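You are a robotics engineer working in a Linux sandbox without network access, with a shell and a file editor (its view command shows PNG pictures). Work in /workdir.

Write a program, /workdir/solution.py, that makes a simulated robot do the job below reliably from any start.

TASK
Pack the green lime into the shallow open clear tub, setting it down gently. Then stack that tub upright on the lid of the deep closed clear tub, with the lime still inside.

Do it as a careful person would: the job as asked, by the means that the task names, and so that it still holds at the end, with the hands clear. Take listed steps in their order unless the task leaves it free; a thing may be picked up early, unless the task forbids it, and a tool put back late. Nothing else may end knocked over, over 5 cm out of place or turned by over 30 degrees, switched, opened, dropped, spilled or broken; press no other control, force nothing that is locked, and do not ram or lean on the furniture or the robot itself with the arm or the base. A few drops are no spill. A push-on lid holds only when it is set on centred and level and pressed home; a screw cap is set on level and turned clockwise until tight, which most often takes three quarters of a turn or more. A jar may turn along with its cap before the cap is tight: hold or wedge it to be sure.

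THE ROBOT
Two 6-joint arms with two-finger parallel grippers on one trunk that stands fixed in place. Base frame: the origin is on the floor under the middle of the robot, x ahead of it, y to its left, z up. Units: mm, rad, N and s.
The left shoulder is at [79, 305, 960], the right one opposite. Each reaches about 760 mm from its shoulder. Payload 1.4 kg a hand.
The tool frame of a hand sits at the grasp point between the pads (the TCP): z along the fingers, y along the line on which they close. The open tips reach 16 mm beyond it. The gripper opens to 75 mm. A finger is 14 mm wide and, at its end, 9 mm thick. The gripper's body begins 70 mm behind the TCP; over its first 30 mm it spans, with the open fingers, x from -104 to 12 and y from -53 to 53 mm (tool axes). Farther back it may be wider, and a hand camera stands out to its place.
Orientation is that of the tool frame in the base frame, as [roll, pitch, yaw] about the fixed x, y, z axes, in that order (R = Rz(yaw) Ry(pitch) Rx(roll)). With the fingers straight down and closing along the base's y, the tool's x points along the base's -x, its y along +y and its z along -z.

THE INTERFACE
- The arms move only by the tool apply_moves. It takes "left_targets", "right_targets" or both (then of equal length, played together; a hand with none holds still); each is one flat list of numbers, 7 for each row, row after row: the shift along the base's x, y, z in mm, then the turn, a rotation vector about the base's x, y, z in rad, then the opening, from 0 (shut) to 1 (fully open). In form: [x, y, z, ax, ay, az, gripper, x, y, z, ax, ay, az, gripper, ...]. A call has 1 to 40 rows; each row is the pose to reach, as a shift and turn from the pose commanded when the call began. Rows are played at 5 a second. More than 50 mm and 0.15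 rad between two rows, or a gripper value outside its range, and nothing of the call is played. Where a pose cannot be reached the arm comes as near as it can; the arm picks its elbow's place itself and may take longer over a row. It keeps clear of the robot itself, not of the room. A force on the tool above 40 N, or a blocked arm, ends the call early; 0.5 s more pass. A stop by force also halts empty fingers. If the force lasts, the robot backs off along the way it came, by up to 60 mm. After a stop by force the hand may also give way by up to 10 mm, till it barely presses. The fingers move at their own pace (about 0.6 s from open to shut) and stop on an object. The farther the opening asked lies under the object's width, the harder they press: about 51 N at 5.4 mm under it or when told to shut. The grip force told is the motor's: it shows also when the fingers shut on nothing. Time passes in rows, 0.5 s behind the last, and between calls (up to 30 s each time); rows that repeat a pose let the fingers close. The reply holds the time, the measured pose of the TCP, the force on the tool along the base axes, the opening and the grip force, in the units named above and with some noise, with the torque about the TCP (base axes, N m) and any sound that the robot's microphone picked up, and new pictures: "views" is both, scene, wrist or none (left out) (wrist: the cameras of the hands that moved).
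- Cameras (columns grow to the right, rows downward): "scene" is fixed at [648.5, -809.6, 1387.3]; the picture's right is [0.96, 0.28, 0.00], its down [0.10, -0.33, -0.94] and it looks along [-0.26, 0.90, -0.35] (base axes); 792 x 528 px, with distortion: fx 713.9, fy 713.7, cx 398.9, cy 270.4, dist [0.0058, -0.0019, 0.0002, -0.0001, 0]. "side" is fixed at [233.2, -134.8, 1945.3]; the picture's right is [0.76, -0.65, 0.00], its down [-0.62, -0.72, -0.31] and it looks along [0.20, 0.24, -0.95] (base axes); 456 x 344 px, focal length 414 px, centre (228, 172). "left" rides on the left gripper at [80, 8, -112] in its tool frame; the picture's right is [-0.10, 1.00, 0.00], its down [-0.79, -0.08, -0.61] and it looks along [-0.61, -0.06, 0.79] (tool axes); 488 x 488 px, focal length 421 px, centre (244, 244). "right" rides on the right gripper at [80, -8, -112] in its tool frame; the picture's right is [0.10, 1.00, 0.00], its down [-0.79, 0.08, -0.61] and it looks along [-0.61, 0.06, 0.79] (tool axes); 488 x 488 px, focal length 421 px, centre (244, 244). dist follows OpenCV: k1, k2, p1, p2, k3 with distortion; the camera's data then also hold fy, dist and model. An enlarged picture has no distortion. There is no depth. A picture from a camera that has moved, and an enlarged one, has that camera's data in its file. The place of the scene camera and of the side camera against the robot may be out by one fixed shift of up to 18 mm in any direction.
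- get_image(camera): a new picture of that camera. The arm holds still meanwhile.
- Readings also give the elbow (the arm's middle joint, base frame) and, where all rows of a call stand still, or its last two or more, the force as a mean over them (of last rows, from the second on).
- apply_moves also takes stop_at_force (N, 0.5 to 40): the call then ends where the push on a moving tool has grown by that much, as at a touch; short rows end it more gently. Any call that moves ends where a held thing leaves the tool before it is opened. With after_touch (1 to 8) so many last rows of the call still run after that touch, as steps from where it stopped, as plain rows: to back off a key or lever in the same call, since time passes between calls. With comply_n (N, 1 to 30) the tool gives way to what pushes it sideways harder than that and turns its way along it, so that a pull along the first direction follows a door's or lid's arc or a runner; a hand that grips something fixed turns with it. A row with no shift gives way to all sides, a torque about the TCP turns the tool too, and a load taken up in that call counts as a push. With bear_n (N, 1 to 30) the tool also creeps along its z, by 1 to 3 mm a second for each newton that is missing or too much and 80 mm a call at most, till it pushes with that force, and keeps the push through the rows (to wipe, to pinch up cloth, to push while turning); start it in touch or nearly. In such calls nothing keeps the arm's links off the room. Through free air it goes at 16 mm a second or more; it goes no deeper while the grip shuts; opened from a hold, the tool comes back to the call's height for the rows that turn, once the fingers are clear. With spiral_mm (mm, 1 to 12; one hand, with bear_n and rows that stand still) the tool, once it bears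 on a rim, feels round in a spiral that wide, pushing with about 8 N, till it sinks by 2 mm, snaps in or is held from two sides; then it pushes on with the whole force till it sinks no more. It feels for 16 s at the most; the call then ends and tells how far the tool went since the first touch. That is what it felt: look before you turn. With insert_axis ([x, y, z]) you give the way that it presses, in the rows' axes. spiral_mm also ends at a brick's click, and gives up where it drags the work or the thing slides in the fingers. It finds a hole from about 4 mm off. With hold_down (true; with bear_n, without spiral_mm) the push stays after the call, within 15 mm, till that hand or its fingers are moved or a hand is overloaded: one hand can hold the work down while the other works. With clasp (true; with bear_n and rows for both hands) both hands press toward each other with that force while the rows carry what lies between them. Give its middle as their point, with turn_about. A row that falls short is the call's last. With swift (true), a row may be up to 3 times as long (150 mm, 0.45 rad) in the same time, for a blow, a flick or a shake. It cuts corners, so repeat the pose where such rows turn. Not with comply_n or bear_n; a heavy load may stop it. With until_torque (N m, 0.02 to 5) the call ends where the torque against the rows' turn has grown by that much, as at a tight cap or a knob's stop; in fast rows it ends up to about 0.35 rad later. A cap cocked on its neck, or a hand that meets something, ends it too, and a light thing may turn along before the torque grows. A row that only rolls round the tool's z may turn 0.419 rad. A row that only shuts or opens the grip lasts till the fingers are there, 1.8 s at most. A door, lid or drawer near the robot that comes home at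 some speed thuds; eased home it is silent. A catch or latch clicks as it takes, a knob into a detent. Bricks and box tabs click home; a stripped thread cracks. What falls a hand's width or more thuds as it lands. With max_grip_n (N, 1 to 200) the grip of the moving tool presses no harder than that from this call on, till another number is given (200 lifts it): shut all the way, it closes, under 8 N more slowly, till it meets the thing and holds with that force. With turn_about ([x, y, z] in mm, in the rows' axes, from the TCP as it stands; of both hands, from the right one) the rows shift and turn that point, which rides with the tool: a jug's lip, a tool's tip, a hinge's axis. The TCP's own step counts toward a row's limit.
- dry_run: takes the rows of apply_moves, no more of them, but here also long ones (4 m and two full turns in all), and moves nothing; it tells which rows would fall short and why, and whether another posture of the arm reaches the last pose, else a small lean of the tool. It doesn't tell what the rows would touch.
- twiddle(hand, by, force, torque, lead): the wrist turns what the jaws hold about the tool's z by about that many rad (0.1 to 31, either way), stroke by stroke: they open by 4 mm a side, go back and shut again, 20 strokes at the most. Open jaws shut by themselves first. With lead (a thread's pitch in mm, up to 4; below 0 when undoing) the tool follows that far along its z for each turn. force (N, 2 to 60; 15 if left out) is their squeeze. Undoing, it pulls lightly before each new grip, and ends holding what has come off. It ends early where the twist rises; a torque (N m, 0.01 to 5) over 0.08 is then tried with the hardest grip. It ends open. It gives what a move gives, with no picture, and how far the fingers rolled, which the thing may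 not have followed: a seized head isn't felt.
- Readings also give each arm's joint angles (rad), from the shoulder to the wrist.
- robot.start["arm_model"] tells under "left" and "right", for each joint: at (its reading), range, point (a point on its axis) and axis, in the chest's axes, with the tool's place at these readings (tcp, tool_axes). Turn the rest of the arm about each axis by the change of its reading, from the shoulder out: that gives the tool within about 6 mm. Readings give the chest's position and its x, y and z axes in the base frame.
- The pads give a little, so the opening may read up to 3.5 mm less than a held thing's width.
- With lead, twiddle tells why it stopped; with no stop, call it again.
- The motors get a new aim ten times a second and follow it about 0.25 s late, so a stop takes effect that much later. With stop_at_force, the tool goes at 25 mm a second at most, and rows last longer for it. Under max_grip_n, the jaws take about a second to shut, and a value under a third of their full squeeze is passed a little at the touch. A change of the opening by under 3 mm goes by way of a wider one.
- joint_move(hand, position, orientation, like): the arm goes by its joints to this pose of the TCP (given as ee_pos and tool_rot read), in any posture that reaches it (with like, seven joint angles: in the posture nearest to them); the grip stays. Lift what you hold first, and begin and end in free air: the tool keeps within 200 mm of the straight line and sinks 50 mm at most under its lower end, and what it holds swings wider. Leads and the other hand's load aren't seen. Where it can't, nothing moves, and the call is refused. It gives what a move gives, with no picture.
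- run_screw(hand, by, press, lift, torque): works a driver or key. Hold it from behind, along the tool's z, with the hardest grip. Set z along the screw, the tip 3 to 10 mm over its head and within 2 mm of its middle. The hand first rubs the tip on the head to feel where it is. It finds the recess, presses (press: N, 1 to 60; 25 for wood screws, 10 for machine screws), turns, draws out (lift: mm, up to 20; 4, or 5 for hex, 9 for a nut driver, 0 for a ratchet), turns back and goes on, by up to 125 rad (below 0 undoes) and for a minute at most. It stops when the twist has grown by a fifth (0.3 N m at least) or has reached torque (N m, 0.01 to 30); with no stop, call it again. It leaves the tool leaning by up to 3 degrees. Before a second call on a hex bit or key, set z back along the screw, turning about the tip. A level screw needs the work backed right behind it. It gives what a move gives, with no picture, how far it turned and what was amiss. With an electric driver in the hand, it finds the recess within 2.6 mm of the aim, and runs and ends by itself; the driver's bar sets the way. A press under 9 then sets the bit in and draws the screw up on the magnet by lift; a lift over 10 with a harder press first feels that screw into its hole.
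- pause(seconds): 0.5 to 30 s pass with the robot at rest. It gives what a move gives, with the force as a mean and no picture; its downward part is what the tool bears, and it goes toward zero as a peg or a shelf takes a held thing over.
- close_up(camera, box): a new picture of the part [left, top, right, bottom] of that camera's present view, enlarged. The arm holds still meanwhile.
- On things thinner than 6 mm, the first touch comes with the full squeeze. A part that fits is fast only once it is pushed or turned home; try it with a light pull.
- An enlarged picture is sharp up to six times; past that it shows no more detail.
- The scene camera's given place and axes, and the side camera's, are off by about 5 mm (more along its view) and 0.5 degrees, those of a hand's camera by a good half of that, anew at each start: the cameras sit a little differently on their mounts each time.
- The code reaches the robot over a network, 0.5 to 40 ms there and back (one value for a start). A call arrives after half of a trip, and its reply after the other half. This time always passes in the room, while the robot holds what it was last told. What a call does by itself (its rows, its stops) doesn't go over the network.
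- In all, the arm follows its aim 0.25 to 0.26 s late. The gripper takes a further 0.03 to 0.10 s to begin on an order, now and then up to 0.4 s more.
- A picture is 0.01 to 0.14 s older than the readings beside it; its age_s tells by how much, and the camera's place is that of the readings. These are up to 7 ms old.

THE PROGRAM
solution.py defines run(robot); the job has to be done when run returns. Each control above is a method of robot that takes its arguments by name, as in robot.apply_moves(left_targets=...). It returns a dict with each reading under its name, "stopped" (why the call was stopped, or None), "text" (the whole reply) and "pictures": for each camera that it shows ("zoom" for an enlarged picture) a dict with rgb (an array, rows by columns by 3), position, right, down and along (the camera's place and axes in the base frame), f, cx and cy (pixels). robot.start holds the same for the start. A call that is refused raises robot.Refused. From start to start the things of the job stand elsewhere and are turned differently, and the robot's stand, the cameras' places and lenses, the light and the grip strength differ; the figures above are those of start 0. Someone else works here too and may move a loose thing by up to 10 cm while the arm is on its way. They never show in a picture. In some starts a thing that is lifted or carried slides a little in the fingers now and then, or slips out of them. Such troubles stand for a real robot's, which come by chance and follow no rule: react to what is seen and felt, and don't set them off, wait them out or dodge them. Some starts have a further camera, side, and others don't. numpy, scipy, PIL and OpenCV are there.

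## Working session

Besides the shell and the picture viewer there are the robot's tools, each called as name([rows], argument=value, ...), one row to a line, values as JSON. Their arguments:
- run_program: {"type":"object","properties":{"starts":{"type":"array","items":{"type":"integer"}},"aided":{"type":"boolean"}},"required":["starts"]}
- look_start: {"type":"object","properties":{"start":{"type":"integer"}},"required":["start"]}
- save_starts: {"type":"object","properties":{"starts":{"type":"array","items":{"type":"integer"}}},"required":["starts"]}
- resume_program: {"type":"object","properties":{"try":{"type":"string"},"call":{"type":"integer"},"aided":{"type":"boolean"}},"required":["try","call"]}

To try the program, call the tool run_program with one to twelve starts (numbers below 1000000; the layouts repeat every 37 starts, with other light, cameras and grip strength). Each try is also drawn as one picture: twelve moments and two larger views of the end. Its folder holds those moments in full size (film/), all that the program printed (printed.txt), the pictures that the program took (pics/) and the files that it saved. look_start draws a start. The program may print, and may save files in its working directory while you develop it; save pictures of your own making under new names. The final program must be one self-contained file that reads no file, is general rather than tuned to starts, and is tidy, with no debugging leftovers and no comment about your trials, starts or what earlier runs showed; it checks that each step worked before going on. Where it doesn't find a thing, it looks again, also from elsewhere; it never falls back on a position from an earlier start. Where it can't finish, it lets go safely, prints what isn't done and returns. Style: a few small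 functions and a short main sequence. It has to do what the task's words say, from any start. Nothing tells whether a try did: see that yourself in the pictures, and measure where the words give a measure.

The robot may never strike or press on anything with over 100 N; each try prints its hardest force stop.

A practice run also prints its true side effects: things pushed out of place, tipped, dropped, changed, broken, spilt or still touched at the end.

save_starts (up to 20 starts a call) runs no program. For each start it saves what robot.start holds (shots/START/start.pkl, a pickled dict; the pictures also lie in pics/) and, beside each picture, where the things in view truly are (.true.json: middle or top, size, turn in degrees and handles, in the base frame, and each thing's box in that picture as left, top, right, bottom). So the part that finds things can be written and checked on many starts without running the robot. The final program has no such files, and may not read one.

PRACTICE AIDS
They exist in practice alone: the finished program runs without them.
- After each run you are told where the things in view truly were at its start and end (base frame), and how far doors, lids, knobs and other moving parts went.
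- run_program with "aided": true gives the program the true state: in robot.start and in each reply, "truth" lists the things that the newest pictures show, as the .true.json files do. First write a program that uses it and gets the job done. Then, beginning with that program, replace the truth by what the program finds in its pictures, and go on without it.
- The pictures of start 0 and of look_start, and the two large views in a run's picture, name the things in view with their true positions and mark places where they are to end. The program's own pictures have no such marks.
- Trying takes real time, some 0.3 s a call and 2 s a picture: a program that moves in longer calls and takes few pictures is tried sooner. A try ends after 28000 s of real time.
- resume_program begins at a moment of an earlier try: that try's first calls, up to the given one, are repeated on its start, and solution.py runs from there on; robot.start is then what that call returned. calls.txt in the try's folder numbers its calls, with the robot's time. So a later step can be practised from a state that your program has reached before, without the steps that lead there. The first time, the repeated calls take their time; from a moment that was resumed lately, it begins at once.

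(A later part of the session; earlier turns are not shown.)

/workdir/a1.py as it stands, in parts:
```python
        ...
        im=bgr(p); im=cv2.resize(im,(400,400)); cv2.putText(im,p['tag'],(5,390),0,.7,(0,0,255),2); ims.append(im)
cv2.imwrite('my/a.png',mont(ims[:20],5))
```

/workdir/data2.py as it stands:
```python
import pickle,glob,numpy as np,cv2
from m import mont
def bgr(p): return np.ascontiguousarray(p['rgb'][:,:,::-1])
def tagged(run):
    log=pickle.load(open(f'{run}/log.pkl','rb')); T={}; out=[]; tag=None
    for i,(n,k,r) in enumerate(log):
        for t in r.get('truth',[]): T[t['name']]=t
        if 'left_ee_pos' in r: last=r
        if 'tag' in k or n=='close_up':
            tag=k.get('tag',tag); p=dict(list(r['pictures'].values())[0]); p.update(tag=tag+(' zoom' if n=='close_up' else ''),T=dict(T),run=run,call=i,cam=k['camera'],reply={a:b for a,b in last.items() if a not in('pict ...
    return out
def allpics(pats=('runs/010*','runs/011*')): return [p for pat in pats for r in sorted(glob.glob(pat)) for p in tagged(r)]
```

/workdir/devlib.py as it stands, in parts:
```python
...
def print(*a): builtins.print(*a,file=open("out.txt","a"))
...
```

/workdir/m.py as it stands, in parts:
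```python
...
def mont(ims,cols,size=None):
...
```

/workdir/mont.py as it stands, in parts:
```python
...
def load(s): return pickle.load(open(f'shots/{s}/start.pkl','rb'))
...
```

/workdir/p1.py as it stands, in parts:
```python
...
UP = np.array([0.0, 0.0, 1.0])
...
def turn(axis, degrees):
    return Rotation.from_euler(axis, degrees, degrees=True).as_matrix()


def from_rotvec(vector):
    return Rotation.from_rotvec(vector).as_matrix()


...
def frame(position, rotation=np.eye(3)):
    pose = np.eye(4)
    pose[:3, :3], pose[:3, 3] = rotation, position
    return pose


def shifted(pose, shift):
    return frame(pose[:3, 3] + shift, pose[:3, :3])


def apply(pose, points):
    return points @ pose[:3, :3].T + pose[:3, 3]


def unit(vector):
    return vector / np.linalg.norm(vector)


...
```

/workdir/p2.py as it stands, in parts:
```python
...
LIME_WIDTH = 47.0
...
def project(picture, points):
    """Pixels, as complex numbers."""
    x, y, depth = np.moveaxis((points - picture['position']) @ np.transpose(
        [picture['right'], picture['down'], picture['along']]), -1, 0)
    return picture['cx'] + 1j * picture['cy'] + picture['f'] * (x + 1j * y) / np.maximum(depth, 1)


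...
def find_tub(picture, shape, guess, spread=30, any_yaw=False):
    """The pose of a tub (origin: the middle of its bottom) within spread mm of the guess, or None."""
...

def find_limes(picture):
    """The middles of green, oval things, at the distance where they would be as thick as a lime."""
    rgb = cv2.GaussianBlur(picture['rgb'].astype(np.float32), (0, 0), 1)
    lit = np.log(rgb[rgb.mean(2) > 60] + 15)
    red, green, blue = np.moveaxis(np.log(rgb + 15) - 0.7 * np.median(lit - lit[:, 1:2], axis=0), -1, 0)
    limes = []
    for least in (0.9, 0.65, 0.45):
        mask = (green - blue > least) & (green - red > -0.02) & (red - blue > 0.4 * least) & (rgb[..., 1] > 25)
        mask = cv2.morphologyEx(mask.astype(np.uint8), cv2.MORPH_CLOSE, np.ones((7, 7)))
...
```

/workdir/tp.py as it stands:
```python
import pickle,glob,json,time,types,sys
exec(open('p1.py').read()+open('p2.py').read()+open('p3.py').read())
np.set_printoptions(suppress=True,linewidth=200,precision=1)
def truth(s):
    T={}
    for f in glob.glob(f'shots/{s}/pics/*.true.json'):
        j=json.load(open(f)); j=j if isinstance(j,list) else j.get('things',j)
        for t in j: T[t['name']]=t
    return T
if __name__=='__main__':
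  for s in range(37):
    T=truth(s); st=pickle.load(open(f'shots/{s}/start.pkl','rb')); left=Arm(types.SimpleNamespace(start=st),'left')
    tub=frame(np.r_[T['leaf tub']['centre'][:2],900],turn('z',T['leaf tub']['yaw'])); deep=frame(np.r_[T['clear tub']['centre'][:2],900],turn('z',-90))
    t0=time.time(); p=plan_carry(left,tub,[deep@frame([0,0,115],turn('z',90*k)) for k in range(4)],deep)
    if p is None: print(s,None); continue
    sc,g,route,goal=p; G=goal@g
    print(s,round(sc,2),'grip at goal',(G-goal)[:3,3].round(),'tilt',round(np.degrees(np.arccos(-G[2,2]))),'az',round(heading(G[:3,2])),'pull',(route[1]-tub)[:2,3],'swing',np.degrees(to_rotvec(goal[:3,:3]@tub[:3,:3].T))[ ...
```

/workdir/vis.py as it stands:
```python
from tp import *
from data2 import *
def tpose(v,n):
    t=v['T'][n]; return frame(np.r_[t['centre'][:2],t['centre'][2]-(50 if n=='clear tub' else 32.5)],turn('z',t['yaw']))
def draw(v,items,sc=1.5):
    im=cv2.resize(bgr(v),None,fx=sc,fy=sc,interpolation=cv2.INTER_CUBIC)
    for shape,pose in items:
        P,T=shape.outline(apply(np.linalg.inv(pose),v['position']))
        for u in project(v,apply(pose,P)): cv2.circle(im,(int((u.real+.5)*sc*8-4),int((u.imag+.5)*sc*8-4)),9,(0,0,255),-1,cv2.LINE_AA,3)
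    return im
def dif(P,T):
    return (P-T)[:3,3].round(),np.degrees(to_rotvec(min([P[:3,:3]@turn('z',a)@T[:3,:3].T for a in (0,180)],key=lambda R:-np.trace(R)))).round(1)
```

```bash
cd /workdir; cat > a3.py <<'E'
from vis import *
import sys
P=allpics()
rng=np.random.default_rng(1)
tag=sys.argv[1]; ims=[]
print(tag)
for p in P:
    if p['tag']!=tag: continue
    T=tpose(p,'leaf tub'); G=shifted(T,np.r_[rng.uniform(-10,10,2),0])
    t0=time.time(); F=find_tub(p,Shallow,G,30); s=find_tub.score
    F2=find_tub(p,Shallow,shifted(T,[60,-50,0]),30)
    print(p['run'][5:],T[:2,3],round(s,2),*dif(F,T),round(time.time()-t0,1),'wrong',round(find_tub.score,2))
    ims.append(draw(p,[(Shallow,F)],1))
cv2.imwrite(f'my/{tag[:3]}.png',mont(ims,4))
E
(python a3.py 'tub hover' > my/o1.txt &  python a3.py 'pregrasp' > my/o2.txt; wait); cat my/o1.txt my/o2.txt; for r in runs/010* runs/011*; do echo $r; grep -E "open|lift|hover" $r/out.txt | head -3 | cut -c1-150; done
```

```text
tub hover
010_start0 [557.  -4.] 0.34 [ 5. -5.  3.] [-3.8 -3.5  5.2] 3.1 wrong 0.2
010_start1 [517. -55.] 0.36 [ 9. 15. 18.] [ 3.  -4.9  1.1] 2.9 wrong 0.16
010_start8 [519. -14.] 0.36 [-2.  2. -6.] [ 2.9  4.  -3.7] 2.2 wrong 0.14
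010_start9 [522.  22.] 0.38 [ 1.  4. -1.] [ 0.3  1.4 -2.7] 1.8 wrong 0.18
011_start10 [522.   4.] 0.35 [7. 9. 9.] [ 1.4 -2.5  1.6] 1.8 wrong 0.12
011_start11 [ 496. -121.] 0.4 [ 4. 10.  3.] [ 1.1 -2.   0.9] 1.8 wrong 0.14
011_start12 [545.   2.] 0.37 [-1.  2. -6.] [ 1.1  2.6 -0.2] 1.9 wrong 0.12
011_start13 [533.  76.] 0.36 [ 6. 12. 10.] [ 2.3 -1.6 -0. ] 1.8 wrong 0.19
011_start2 [ 561. -111.] 0.35 [-3.  4. -1.] [ 2.2  0.9 -1.1] 1.8 wrong 0.18
011_start3 [540. -37.] 0.39 [12. -3.  2.] [-1.8 -1.1  0.8] 2.1 wrong 0.24
011_start4 [581.  16.] 0.36 [ 3. -1. -8.] [ 1.1  3.8 -1.7] 1.8 wrong 0.25
011_start5 [482. -53.] 0.33 [-1.  2.  4.] [ 0.6  0.3 -0.6] 1.8 wrong 0.15
pregrasp
010_start0 [557. -10.] 0.24 [-18.   6.   5.] [-2.5  9.6 -3.3] 2.8 wrong 0.33
010_start1 [519. -52.] 0.3 [ 5.  2. -1.] [-0.3  0.4  2.2] 2.6 wrong 0.32
010_start8 [519. -14.] 0.25 [ 3. -3. -5.] [-0.2  1.2 -1.5] 2.0 wrong 0.39
010_start9 [522.  22.] 0.29 [  -6. -200.    2.] [-1.4 -3.5 -9. ] 1.8 wrong 0.24
011_start10 [520.  -1.] 0.32 [130.  53.  23.] [ -4.2   0.3 -12.6] 1.7 wrong 0.26
011_start11 [ 497. -121.] 0.24 [ 55. -54.  17.] [ -1.3  -1.5 -45. ] 1.9 wrong 0.24
011_start12 [544.   3.] 0.28 [ -3. -16.   8.] [-4.1 -2.2  1. ] 1.9 wrong 0.23
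011_start13 [533.  75.] 0.23 [ 13. -70.  23.] [-3.3  8.2 -0. ] 1.9 wrong 0.23
011_start2 [ 561. -111.] 0.26 [ 0. -5. 24.] [-2.6  4.9 -6.8] 1.9 wrong 0.4
011_start3 [540. -37.] 0.31 [ 1.  6. -4.] [ 2.8 -0.2 -0.7] 1.8 wrong 0.35
011_start5 [482. -53.] 0.29 [8. 2. 5.] [ 1.5 -2.3  0.9] 1.9 wrong 0.26
runs/010_start0
33 open lime [559. -16. 928.] y-35.0 t16 | leaf tub [557. -10. 932.] y82.0 t0 |
46 lift 12.9 lime [544. -25. 932.] y-34.0 t32 | leaf tub [544. -12. 937.] y79.0 t4 |
55 hover lime [ 493.  272. 1049.] y-26.0 t33 | leaf tub [ 491.  284. 1055.] y87.0 t3 |
runs/010_start1
33 open lime [527. -65. 927.] y28.0 t32 | leaf tub [519. -52. 932.] y-156.0 t0 |
46 lift 13.1 lime [517. -62. 931.] y27.0 t35 | leaf tub [510. -48. 937.] y-158.0 t3 |
55 hover lime [ 539.  268. 1047.] y4.0 t31 | leaf tub [ 537.  283. 1052.] y179.0 t1 |
runs/010_start8
33 open lime [521. -13. 927.] y-5.0 t0 | leaf tub [519. -14. 932.] y37.0 t0 |
46 lift 13.1 lime [507. -10. 932.] y-4.0 t3 | leaf tub [506. -11. 937.] y38.0 t4 |
55 hover lime [ 539.  331. 1045.] y49.0 t1 | leaf tub [ 538.  330. 1051.] y91.0 t1 |
runs/010_start9
33 open lime [509.  16. 927.] y-90.0 t30 | leaf tub [522.  22. 932.] y-175.0 t0 |
46 lift 13.0 lime [493.  22. 934.] y-91.0 t27 | leaf tub [507.  28. 939.] y-174.0 t4 |
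56 hover lime [ 594.  220. 1043.] y-6.0 t29 | leaf tub [ 590.  234. 1048.] y-90.0 t1 |
runs/011_start10
33 open lime [527.  -1. 927.] y12.0 t0 | leaf tub [523.   1. 932.] y10.0 t0 |
46 lift 12.5 lime [516.  11. 937.] y12.0 t4 | leaf tub [513.  13. 942.] y13.0 t4 |
55 hover lime [ 541.  226. 1048.] y2.0 t5 | leaf tub [ 538.  229. 1053.] y3.0 t5 |
runs/011_start11
33 open lime [ 498. -121.  927.] y-138.0 t0 | leaf tub [ 497. -121.  932.] y146.0 t0 |
46 lift 12.6 lime [ 500. -107.  934.] y-138.0 t4 | leaf tub [ 498. -108.  939.] y147.0 t4 |
runs/011_start12
33 open lime [546.   4. 927.] y19.0 t0 | leaf tub [544.   3. 932.] y-135.0 t0 |
46 lift 12.5 lime [536.  10. 952.] y17.0 t3 | leaf tub [535.   8. 957.] y-137.0 t3 |
55 hover lime [ 592.  282. 1044.] y-25.0 t4 | leaf tub [ 590.  281. 1049.] y-179.0 t4 |
runs/011_start13
33 open lime [540.  74. 927.] y115.0 t0 | leaf tub [533.  75. 932.] y-164.0 t0 |
46 lift 12.7 lime [530.  79. 944.] y114.0 t4 | leaf tub [523.  79. 950.] y-164.0 t4 |
55 hover lime [ 540.  286. 1047.] y-173.0 t5 | leaf tub [ 537.  279. 1052.] y-91.0 t5 |
runs/011_start2
33 open lime [ 559. -112.  927.] y-134.0 t0 | leaf tub [ 561. -111.  932.] y-104.0 t0 |
46 lift 12.8 lime [560. -98. 940.] y-133.0 t4 | leaf tub [562. -97. 946.] y-103.0 t4 |
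55 hover lime [ 588.  277. 1048.] y-119.0 t3 | leaf tub [ 590.  278. 1053.] y-90.0 t3 |
runs/011_start3
33 open lime [541. -37. 927.] y180.0 t0 | leaf tub [540. -37. 932.] y118.0 t0 |
46 lift 12.8 lime [540. -41. 928.] y180.0 t0 | leaf tub [539. -40. 933.] y119.0 t0 |
55 hover lime [ 542.  329. 1049.] y152.0 t3 | leaf tub [ 541.  330. 1054.] y92.0 t3 |
runs/011_start4
33 open lime [584.  22. 927.] y139.0 t0 | leaf tub [581.  16. 932.] y-160.0 t0 |
runs/011_start5
33 open lime [482. -53. 927.] y-87.0 t0 | leaf tub [482. -53. 932.] y24.0 t0 |
46 lift 12.5 lime [472. -42. 941.] y-88.0 t4 | leaf tub [472. -42. 947.] y23.0 t4 |
55 hover lime [ 541.  231. 1043.] y-110.0 t1 | leaf tub [ 540.  232. 1048.] y1.0 t1 |
```

View /workdir/my/pre.png

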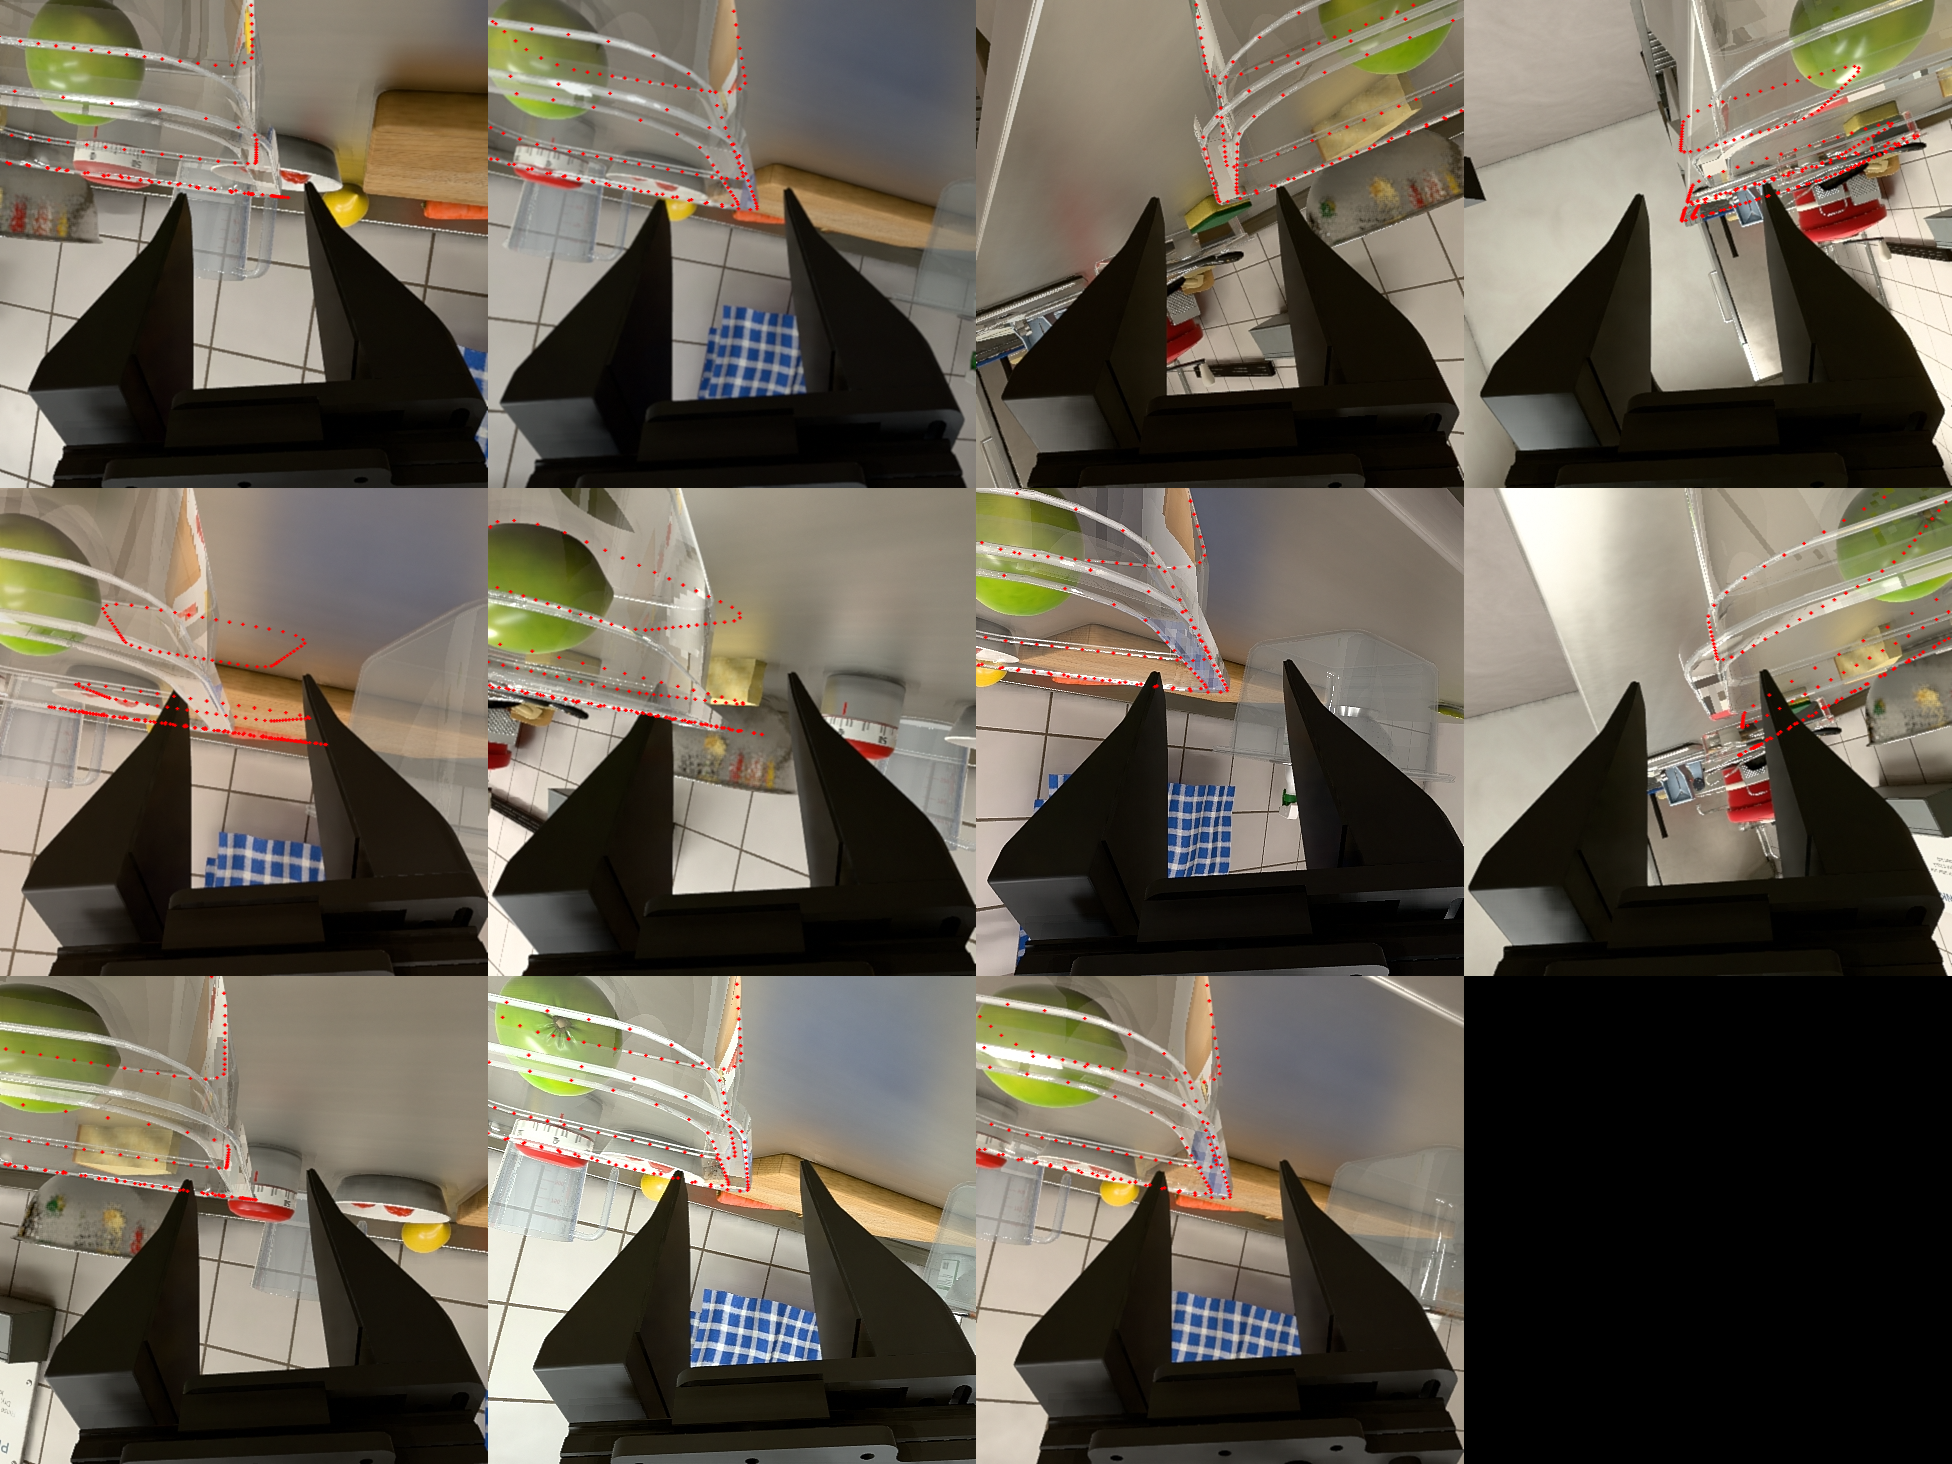

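```bash
cd /workdir; cat > a4.py <<'E'
from vis import *
import os
P=allpics()
if not os.path.exists('my/fits.pkl'):
    out=[]
    for p in P:
        for tag,shape,name in [('survey deep',Deep,'clear tub'),('deep',Deep,'clear tub'),('survey tub',Shallow,'leaf tub'),('tub past lime',Shallow,'leaf tub'),('tub hover',Shallow,'leaf tub'),('tub with lime',Shallow,'leaf tub'),('tub left',Shallow,'leaf tub')]:
            if p['tag']==tag:
                T=tpose(p,name); F=find_tub(p,shape,T,30); r=p['reply']; c=p['cam']
                out.append((tag,p['run'],T,F,frame(r[c+'_ee_pos'],Rotation.from_euler('xyz',r[c+'_tool_rot']).as_matrix())))
    pickle.dump(out,open('my/fits.pkl','wb'))
out=pickle.load(open('my/fits.pkl','rb'))
for tag in ['survey deep','deep','survey tub','tub past lime','tub hover','tub with lime','tub left']:
    print(tag,end=': ')
    for back in (None,0,50,100,150):
        E=[]
        for t,run,T,F,H in out:
            if t!=tag: continue
            if back is None: E.append((F-T)[:3,3]); continue
            R=from_rotvec(np.cross(F[:3,2],UP)); c=apply(H,np.array([0,0,-back]))
            E.append(c+R@(F[:3,3]-c)-T[:3,3])
        print(back,np.sqrt((np.array(E)**2).mean(0)),end=' | ')
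    print()
E
python a4.py
```

```text
survey deep: None [10.9  7.2 13.9] | 0 [8.3 6.5 6.7] | 50 [9.3 7.3 6.5] | 100 [10.7  8.3  6.5] | 150 [12.2  9.4  6.7] | 
deep: None [ 9.1  5.8 11.5] | 0 [4.  3.7 6.4] | 50 [5.4 4.5 5.9] | 100 [7.2 5.5 5.6] | 150 [9.2 6.6 5.5] | 
survey tub: None [ 6.5 10.7 12.5] | 0 [7.  9.1 5.3] | 50 [8.4 9.3 4.4] | 100 [10.   9.6  3.5] | 150 [11.7 10.2  2.7] | 
tub past lime: None [5.7 8.5 9.6] | 0 [5.5 6.4 5.5] | 50 [6.9 6.5 4.5] | 100 [8.5 6.9 3.5] | 150 [10.1  7.5  2.6] | 
tub hover: None [5.5 7.2 7.6] | 0 [5.1 5.2 6.7] | 50 [5.9 4.8 5.7] | 100 [7.3 4.9 4.8] | 150 [8.9 5.5 3.9] | 
tub with lime: None [5.4 7.9 8.1] | 0 [6.3 6.9 4.6] | 50 [7.6 7.2 4.1] | 100 [9.  7.7 3.6] | 150 [10.5  8.3  3.2] | 
tub left: None [ 5.2  9.6 10.9] | 0 [4.4 6.  5.9] | 50 [5.6 5.7 4.9] | 100 [7.  5.9 3.9] | 150 [8.5 6.5 2.9] | 
```

```bash
cd /workdir; python - <<'E'
s=open('p2.py').read()
i=s.index('def find_limes')
s=s[:i]+'''def fit_oval(points):
    """The ellipse that most of the points lie on: their share, its middle, and its short and long diameter."""
    def near(oval):
        middle, diameters, angle = oval
        local = (points - middle) @ turn('z', angle)[:2, :2] / np.maximum(diameters, 1e-6)
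        return np.abs(2 * np.linalg.norm(local, axis=1) - 1) < 0.04

    random = np.random.default_rng(0)
    on = max((near(cv2.fitEllipseDirect(random.choice(points, 6, replace=False))) for _ in range(80)), key=np.sum)
    oval = cv2.fitEllipseDirect(points[on] if on.sum() > 6 else points)
    return near(oval).mean(), np.array(oval[0]), *sorted(oval[1])


def find_limes(picture):
    """The middles of green, oval things, at the distance where they would be as thick as a lime."""
    rgb = cv2.GaussianBlur(picture['rgb'].astype(np.float32), (0, 0), 1)
    lit = np.log(rgb[rgb.mean(2) > 60] + 15)
    red, green, blue = np.moveaxis(np.log(rgb + 15) - 0.7 * np.median(lit - lit[:, 1:2], axis=0), -1, 0)
    axes, limes = np.array([picture['right'], picture['down'], picture['along']]), []
    for least in (0.8, 0.5, 0.3):
        mask = (green - blue > least) & (green - red > 0) & (red - blue > 0.4 * least) & (rgb[..., 1] > 25)
        mask = cv2.morphologyEx(mask.astype(np.uint8), cv2.MORPH_CLOSE, np.ones((9, 9)))
        for contour in cv2.findContours(mask, cv2.RETR_EXTERNAL, cv2.CHAIN_APPROX_NONE)[0]:
            if cv2.contourArea(contour) < 300:
                continue
            filled = cv2.fillPoly(np.zeros_like(mask), [contour], 1)
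            _, radius, _, (x, y) = cv2.minMaxLoc(cv2.distanceTransform(filled, cv2.DIST_L2, 5))
            spokes = x + 1j * y + radius * np.outer(np.exp(2j * np.pi * np.arange(64) / 64), np.linspace(0.6, 1.7, 80))
            profile = cv2.remap((green - blue).astype(np.float32), spokes.real.astype(np.float32),
                                spokes.imag.astype(np.float32), cv2.INTER_LINEAR, borderMode=cv2.BORDER_REPLICATE)
            border = spokes[np.arange(64), (profile[:, :-4] - profile[:, 4:]).argmax(1) + 2]
            rays = np.c_[border.real - picture['cx'], border.imag - picture['cy'], [picture['f']] * 64] @ axes
            sight = unit(rays.mean(0))
            side = unit(np.cross(sight, picture['down']))
            across = np.array([side, np.cross(sight, side)])
            share, middle, thin, thick = fit_oval((1000 * rays @ across.T / (rays @ sight)[:, None]).astype(np.float32))
            if share > 0.55 and thick < 1.4 * thin:
                distance = LIME_WIDTH / 2 / np.sin(np.arctan(thin / 2000))
                limes.append((share, picture['position'] + distance * unit(sight + middle @ across / 1000)))
    limes = sorted(limes, key=lambda lime: -lime[0])
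    find_limes.info = [round(share, 2) for share, _ in limes]
    return [lime for _, lime in limes]
'''
open('p2.py','w').write(s)
E
cat > a5.py <<'E'
from vis import *
P=allpics()
out=pickle.load(open('my/fits.pkl','rb')); F={(t,r):(T,f) for t,r,T,f,H in out}
for tag in ['tub with lime','tub left','survey lime','lime','lime near','lime held','observe zoom','observe low','observe low zoom','survey deep','survey tub']:
    print(tag); t0=time.time()
    for p in P:
        if p['tag']!=tag: continue
        L=np.array(p['T']['lime']['centre'],float)
        if (tag,p['run']) in F and 'survey' not in tag:
            T,f=F[tag,p['run']]; f=min([f@frame([0,0,0],turn('z',a)) for a in (0,180)],key=lambda f:-np.trace(f[:3,:3]@T[:3,:3].T)); L=apply(f@np.linalg.inv(T),L)
        ls=find_limes(p); d=L-p['position']; o=[]
        for l,s in zip(ls,find_limes.info):
            e=l-p['position']; a=np.degrees(np.arccos(unit(e)@unit(d)))
            o.append(f"{np.linalg.norm(e)/np.linalg.norm(d):.2f}/{a:.1f}/{s}" if a<9 else f"FALSE{l.round()}/{s}")
        print('  ',p['run'][9:],*o[:1],len(o),*[x for x in o[1:] if 'F' in x],end=' |')
    print(round(time.time()-t0,1))
E
python a5.py
```

```text
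tub with lime
   start0 1.05/0.3/0.95 3 |   start1 1.16/0.3/0.98 3 |   start8 1.09/0.3/1.0 3 |   start9 1.08/0.4/0.97 3 |   start10 1.03/0.2/1.0 3 |   start11 1.05/0.5/1.0 3 |   start12 1.03/0.1/1.0 3 |   start13 1.02/0.3/0.98 3 |   start2 1.05/0.5/0.98 3 |   start3 1.05/0.3/0.81 3 |   start4 1.02/0.3/0.89 3 |   start5 1.04/0.4/0.98 3 |1.0
tub left
   start0 1.03/0.2/1.0 3 |   start1 1.04/0.4/0.98 3 |   start8 1.07/0.1/0.98 3 |   start9 1.08/0.1/1.0 3 |   start10 1.02/0.2/0.98 3 |   start11 1.03/0.4/0.8 3 |   start12 1.01/0.3/0.98 3 |   start13 1.03/0.5/1.0 3 |   start2 1.04/0.4/0.95 3 |   start3 1.04/0.4/0.97 3 |   start4 1.04/0.5/1.0 3 |   start5 1.07/0.1/0.91 3 |0.8
survey lime
   start0 1.05/2.2/0.86 3 |   start1 1.06/3.8/0.91 3 |   start8 1.10/1.7/0.97 3 |   start9 1.11/2.2/0.88 3 |   start10 0.97/2.6/0.67 2 |   start11 1.06/2.2/0.94 3 |   start12 1.08/2.1/0.98 3 |   start13 1.00/1.5/0.7 2 |   start2 1.10/0.9/1.0 3 |   start3 1.07/1.8/0.98 3 |   start4 1.06/1.6/1.0 3 |   start5 1.09/0.4/0.92 3 |0.9
lime
   start0 1.05/0.3/0.97 3 |   start1 1.01/3.5/1.0 3 |   start8 1.09/1.4/1.0 3 |   start9 1.08/1.3/0.89 3 |   start10 1.04/2.8/1.0 3 |   start11 1.04/1.7/0.91 3 |   start12 1.06/1.6/1.0 3 |   start13 1.03/1.3/0.84 3 |   start2 1.06/0.8/1.0 3 |   start3 1.06/1.5/0.95 3 |   start4 1.06/2.3/0.98 3 |   start5 1.05/0.0/0.95 3 |1.3
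lime near
   start0 1.05/1.2/0.98 3 |   start1 0.99/3.4/0.98 3 |   start8 1.11/1.2/1.0 3 |   start9 1.08/1.1/0.77 3 |   start10 1.03/2.7/1.0 3 |   start11 1.03/1.7/0.97 3 |   start12 1.07/1.8/0.91 3 |   start13 1.02/1.1/0.81 3 |   start2 1.04/1.0/1.0 3 |   start3 1.07/1.3/0.89 3 |   start4 1.07/2.4/1.0 3 |   start5 1.05/0.7/0.94 3 |1.1
lime held
   start0 1.02/1.6/0.84 3 |   start1 0.99/7.8/0.67 3 |   start8 1.13/3.4/0.81 3 |   start9 1.07/2.2/0.89 3 |   start10 1.09/3.2/0.69 3 |   start11 1.06/0.7/0.84 3 |   start12 1.12/3.3/0.7 3 |   start13 1.07/0.6/0.84 3 |   start2 1.06/1.4/0.83 3 |   start3 1.03/1.6/0.58 3 |   start4 1.11/2.2/0.92 3 |   start5 1.03/1.1/0.88 3 |0.9
observe zoom
   start0 1.05/1.0/0.75 3 |   start1 0 |   start8 0 |   start9 0 |   start10 0 |   start11 0 |   start12 1.01/1.2/0.86 1 |   start13 0 |   start2 1.53/1.3/0.58 1 |   start3 0 |   start5 1.01/0.5/0.81 1 |0.6
observe low
   start0 1.06/1.0/0.83 1 |   start0 1.07/1.0/0.77 1 |   start0 1.07/1.0/0.81 1 |   start1 1.19/4.7/0.64 1 |   start1 0 |   start1 0 |   start8 0 |   start8 0 |   start8 0 |   start9 0 |   start9 0 |   start10 1.07/2.3/0.67 1 |   start12 1.04/1.2/0.86 1 |   start13 0 |   start2 1.18/1.1/0.72 1 |   start3 1.03/1.0/0.91 1 |   start5 1.04/0.4/0.72 1 |0.9
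observe low zoom
   start10 1.04/2.2/0.62 1 |   start12 0 |   start13 0 |   start2 1.11/0.9/0.7 1 |   start3 0 |   start5 1.47/0.7/0.58 1 |0.4
survey deep
   start0 0 |   start1 0 |   start8 0 |   start9 0 |   start10 0 |   start11 0 |   start12 0 |   start13 0 |   start2 0 |   start3 0 |   start4 0 |   start5 0 |0.4
survey tub
   start0 1.08/3.1/0.75 1 |   start1 0 |   start8 0 |   start9 0 |   start10 0 |   start11 0 |   start12 0 |   start13 0 |   start2 0 |   start3 0 |   start4 0 |   start5 0 |0.5
```

```bash
cd /workdir; python - <<'E'
from vis import *
for s in range(0,14):
    T=truth(s); print(s,{k:T['lime'][k] for k in T['lime'] if k in('size','centre','tilt')},T['leaf tub']['size'],T['clear tub']['size'])
P=allpics()
ims=[]
for p in P:
    if p['tag']=='tub with lime':
        l=find_limes(p)[0]; u=project(p,l); r=int(p['f']*23.5/np.linalg.norm(l-p['position']))
        x,y=int(u.real),int(u.imag); im=cv2.resize(bgr(p)[y-60:y+60,x-60:x+60],None,fx=3,fy=3,interpolation=cv2.INTER_CUBIC)
        cv2.circle(im,(180,180),3*r,(0,0,255),1); cv2.putText(im,p['run'][9:],(5,20),0,.6,(0,0,255),2); ims.append(im)
cv2.imwrite('my/a.png',mont(ims,4))
E
```

```text
0 {'centre': [526.0, -174.0, 923.0], 'size': [59.0, 48.0, 46.0], 'tilt': 0} [176.0, 162.0, 65.0] [176.0, 162.0, 100.0]
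1 {'centre': [593.0, -360.0, 923.0], 'size': [59.0, 48.0, 46.0], 'tilt': 0} [176.0, 162.0, 65.0] [176.0, 162.0, 100.0]
2 {'centre': [654.0, -348.0, 923.0], 'size': [59.0, 48.0, 46.0], 'tilt': 0} [176.0, 162.0, 65.0] [176.0, 162.0, 100.0]
3 {'centre': [580.0, -266.0, 923.0], 'size': [59.0, 48.0, 46.0], 'tilt': 0} [176.0, 162.0, 65.0] [176.0, 162.0, 100.0]
4 {'centre': [493.0, -172.0, 923.0], 'size': [59.0, 48.0, 46.0], 'tilt': 0} [176.0, 162.0, 65.0] [176.0, 162.0, 100.0]
5 {'centre': [615.0, -263.0, 923.0], 'size': [59.0, 48.0, 46.0], 'tilt': 0} [176.0, 162.0, 65.0] [176.0, 162.0, 100.0]
6 {'centre': [477.0, -220.0, 923.0], 'size': [59.0, 48.0, 46.0], 'tilt': 0} [176.0, 162.0, 65.0] [176.0, 162.0, 100.0]
7 {'centre': [612.0, -345.0, 923.0], 'size': [59.0, 48.0, 46.0], 'tilt': 0} [176.0, 162.0, 65.0] [176.0, 162.0, 100.0]
8 {'centre': [576.0, -260.0, 923.0], 'size': [59.0, 48.0, 46.0], 'tilt': 0} [176.0, 162.0, 65.0] [176.0, 162.0, 100.0]
9 {'centre': [669.0, -288.0, 923.0], 'size': [59.0, 48.0, 46.0], 'tilt': 0} [176.0, 162.0, 65.0] [176.0, 162.0, 100.0]
10 {'centre': [519.0, -473.0, 923.0], 'size': [59.0, 48.0, 46.0], 'tilt': 0} [176.0, 162.0, 65.0] [176.0, 162.0, 100.0]
11 {'centre': [488.0, -403.0, 923.0], 'size': [59.0, 48.0, 46.0], 'tilt': 0} [176.0, 162.0, 65.0] [176.0, 162.0, 100.0]
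12 {'centre': [636.0, -279.0, 923.0], 'size': [59.0, 48.0, 46.0], 'tilt': 0} [176.0, 162.0, 65.0] [176.0, 162.0, 100.0]
13 {'centre': [422.0, -309.0, 923.0], 'size': [59.0, 48.0, 46.0], 'tilt': 0} [176.0, 162.0, 65.0] [176.0, 162.0, 100.0]
```

View /workdir/my/a.png

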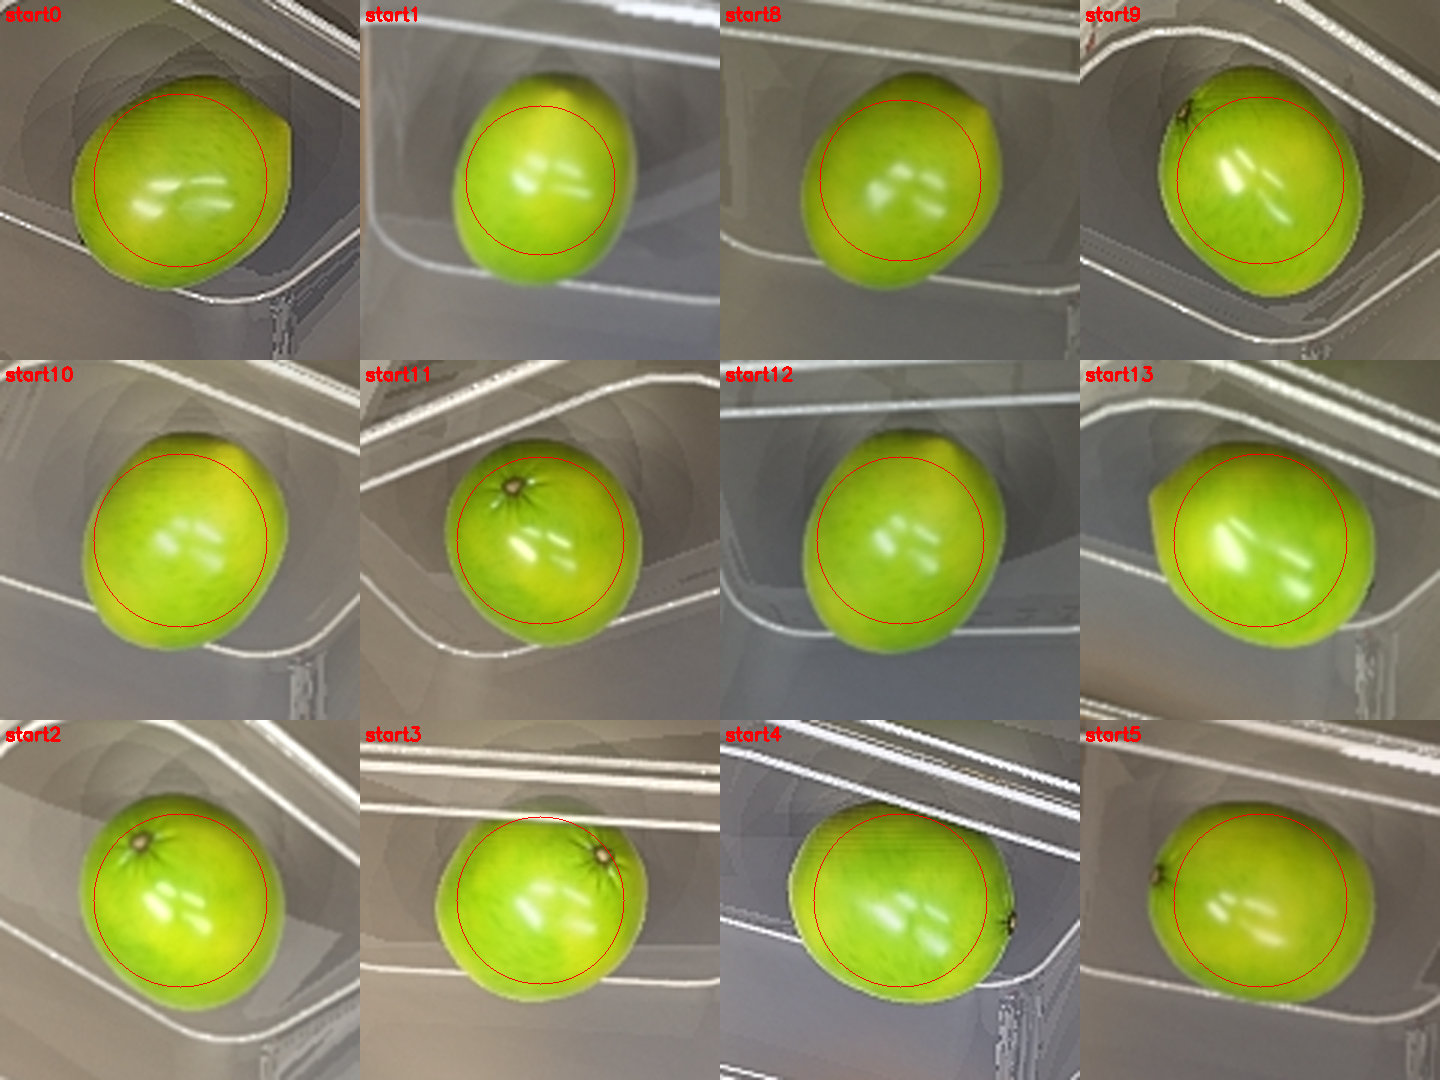

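```bash
cd /workdir; cat > a6.py <<'E'
from vis import *
P=allpics()
out=pickle.load(open('my/fits.pkl','rb')); F={(t,r):(T,f) for t,r,T,f,H in out}
src=open('p2.py').read(); src=src[src.index('def find_limes'):]
for expr in ['(green - blue)','(rgb[...,1]-rgb[...,2])','((rgb[...,1]-rgb[...,2])/(rgb.sum(2)+45))','((rgb[...,1]-rgb[...,2])/(rgb[...,1]+30))','np.sqrt(np.maximum(rgb[...,1]-rgb[...,2],0)+10)','np.minimum(green-blue,1.0)']:
  exec(src.replace('cv2.remap((green - blue)','cv2.remap('+expr)); print(expr)
  for tag in ['tub with lime','tub left','survey lime','lime','lime near','observe zoom']:
    R=[];S=[]
    for p in P:
        if p['tag']!=tag: continue
        L=np.array(p['T']['lime']['centre'],float)
        if (tag,p['run']) in F and 'survey' not in tag:
            T,f=F[tag,p['run']]; f=min([f@frame([0,0,0],turn('z',a)) for a in (0,180)],key=lambda f:-np.trace(f[:3,:3]@T[:3,:3].T)); L=apply(f@np.linalg.inv(T),L)
        ls=find_limes(p); d=L-p['position']
        if ls: R.append(np.linalg.norm(ls[0]-p['position'])/np.linalg.norm(d)); S.append(find_limes.info[0])
    print('   ',tag,len(R),f"{np.mean(R):.3f}+-{np.std(R):.3f} s{np.mean(S):.2f}/{min(S)}",end='')
  print()
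E
python a6.py
```

```text
(green - blue)
    tub with lime 12 1.057+-0.036 s0.96/0.81    tub left 12 1.042+-0.020 s0.96/0.8    survey lime 12 1.062+-0.040 s0.90/0.67    lime 12 1.052+-0.020 s0.96/0.84    lime near 12 1.052+-0.029 s0.94/0.77    observe zoom 4 1.149+-0.222 s0.75/0.58
(rgb[...,1]-rgb[...,2])
    tub with lime 12 1.029+-0.026 s0.96/0.78    tub left 12 1.020+-0.022 s0.96/0.81    survey lime 11 1.046+-0.037 s0.90/0.72    lime 12 1.036+-0.026 s0.94/0.84    lime near 12 1.039+-0.032 s0.96/0.89    observe zoom 5 1.517+-1.060 s0.73/0.58
((rgb[...,1]-rgb[...,2])/(rgb.sum(2)+45))
    tub with lime 12 1.036+-0.033 s0.96/0.81    tub left 12 1.030+-0.019 s0.98/0.83    survey lime 12 1.040+-0.034 s0.91/0.67    lime 12 1.040+-0.021 s0.97/0.8    lime near 12 1.035+-0.036 s0.95/0.73    observe zoom 4 1.478+-0.802 s0.76/0.58
((rgb[...,1]-rgb[...,2])/(rgb[...,1]+30))
    tub with lime 12 1.018+-0.027 s0.97/0.81    tub left 12 1.018+-0.019 s0.98/0.84    survey lime 12 1.021+-0.038 s0.91/0.7    lime 12 1.025+-0.031 s0.96/0.78    lime near 12 1.029+-0.037 s0.96/0.77    observe zoom 5 1.166+-0.205 s0.74/0.58
np.sqrt(np.maximum(rgb[...,1]-rgb[...,2],0)+10)
    tub with lime 12 1.006+-0.024 s0.97/0.81    tub left 12 1.003+-0.020 s0.98/0.83    survey lime 12 1.024+-0.041 s0.89/0.72    lime 12 1.022+-0.027 s0.97/0.86    lime near 12 1.029+-0.032 s0.97/0.84    observe zoom 5 1.497+-1.016 s0.77/0.62
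np.minimum(green-blue,1.0)
    tub with lime 12 1.039+-0.031 s0.97/0.81    tub left 12 1.033+-0.018 s0.97/0.83    survey lime 12 1.031+-0.031 s0.92/0.64    lime 12 1.034+-0.027 s0.97/0.78    lime near 12 1.040+-0.035 s0.97/0.77    observe zoom 4 1.143+-0.225 s0.76/0.58
```

```bash
cd /workdir; python - <<'E'
import pickle
log=pickle.load(open('runs/011_start3/log.pkl','rb'))
for n,k,r in log:
    if n in('get_image','close_up'):
        p=list(r['pictures'].values())[0]
        if k['camera']!='side': print(n,k,[x for x in r.keys()][:6],p['rgb'].shape,p['f'],p['cx'],p['cy'],p['along'])
        if n=='close_up': break
print(log[5][2]['text'])
E
grep -h "#" runs/01[0-7]*/out.txt | cut -c1-220 | sort | uniq -c | sort -rn | head -20
```

```text
get_image {'camera': 'left', 'tag': 'survey deep'} ['stopped', 'text', 'taken', 'truth', 'pictures'] (488, 488, 3) 420.9 244.0 244.0 [ 0.9264 -0.1044 -0.3619]
get_image {'camera': 'left', 'tag': 'deep'} ['stopped', 'text', 'taken', 'truth', 'pictures'] (488, 488, 3) 420.9 244.0 244.0 [ 0.9004  0.0899 -0.4256]
get_image {'camera': 'right', 'tag': 'survey tub'} ['stopped', 'text', 'taken', 'truth', 'pictures'] (488, 488, 3) 420.9 244.0 244.0 [ 0.7576  0.5476 -0.3551]
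get_image {'camera': 'right', 'tag': 'survey lime'} ['stopped', 'text', 'taken', 'truth', 'pictures'] (488, 488, 3) 420.9 244.0 244.0 [ 0.9009  0.0952 -0.4233]
get_image {'camera': 'right', 'tag': 'lime'} ['stopped', 'text', 'taken', 'truth', 'pictures'] (488, 488, 3) 420.9 244.0 244.0 [ 0.8941  0.1209 -0.4313]
get_image {'camera': 'right', 'tag': 'lime near'} ['stopped', 'text', 'taken', 'truth', 'pictures'] (488, 488, 3) 420.9 244.0 244.0 [ 0.9135  0.1165 -0.3898]
get_image {'camera': 'right', 'tag': 'lime at'} ['stopped', 'text', 'taken', 'truth', 'pictures'] (488, 488, 3) 420.9 244.0 244.0 [ 0.9191  0.1216 -0.3749]
get_image {'camera': 'right', 'tag': 'lime held'} ['stopped', 'text', 'taken', 'truth', 'pictures'] (488, 488, 3) 420.9 244.0 244.0 [ 0.9251  0.1198 -0.3602]
get_image {'camera': 'right', 'tag': 'tub past lime'} ['stopped', 'text', 'taken', 'truth', 'pictures'] (488, 488, 3) 420.9 244.0 244.0 [ 0.7922  0.4946 -0.3575]
get_image {'camera': 'right', 'tag': 'tub hover'} ['stopped', 'text', 'taken', 'truth', 'pictures'] (488, 488, 3) 420.9 244.0 244.0 [ 0.7897  0.5108 -0.3396]
get_image {'camera': 'right', 'tag': 'tub with lime'} ['stopped', 'text', 'taken', 'truth', 'pictures'] (488, 488, 3) 420.9 244.0 244.0 [ 0.7615  0.4886 -0.4259]
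get_image {'camera': 'left', 'tag': 'tub left'} ['stopped', 'text', 'taken', 'truth', 'pictures'] (488, 488, 3) 420.9 244.0 244.0 [ 0.7529 -0.493  -0.4358]
get_image {'camera': 'left', 'tag': 'pregrasp'} ['stopped', 'text', 'taken', 'truth', 'pictures'] (488, 488, 3) 420.9 244.0 244.0 [ 0.9141  0.4048 -0.0246]
get_image {'camera': 'left', 'tag': 'lifted'} ['stopped', 'text', 'taken', 'truth', 'pictures'] (488, 488, 3) 420.9 244.0 244.0 [ 0.9116  0.4092 -0.0377]
get_image {'camera': 'right', 'tag': 'observe'} ['stopped', 'text', 'taken', 'truth', 'pictures'] (488, 488, 3) 420.9 244.0 244.0 [-0.2416  0.9056 -0.3488]
close_up {'camera': 'right', 'box': [70, 0, 410, 340]} ['stopped', 'text', '1.44 times; it has an f, cx and cy of its own', 'truth', 'pictures'] (488, 488, 3) 604.2 249.7 350.2 [-0.2416  0.9056 -0.3488]
taken
      1    # 59  ["left hand out of reach, approached as far as the arm can: row 1 (row 1: the arm can't take that pose from this posture; short by 0.0 mm and 0.052 rad)"]
      1    # 50  ['right hand out of reach, approached as far as the arm can: row 23 (row 23: the arm would meet the other arm; short by 4.0 mm and 0.017 rad)']
      1    # 48 stopped in row 13 (left hand): the held thing left the tool; the commanded pose is now the []
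      1    # 4 stopped in row 5 (left hand): the held thing left the tool; the commanded pose is now the  []
      1    # 18 stopped in row 13 (left hand): the arm was blocked; the commanded pose is now the measured []
```

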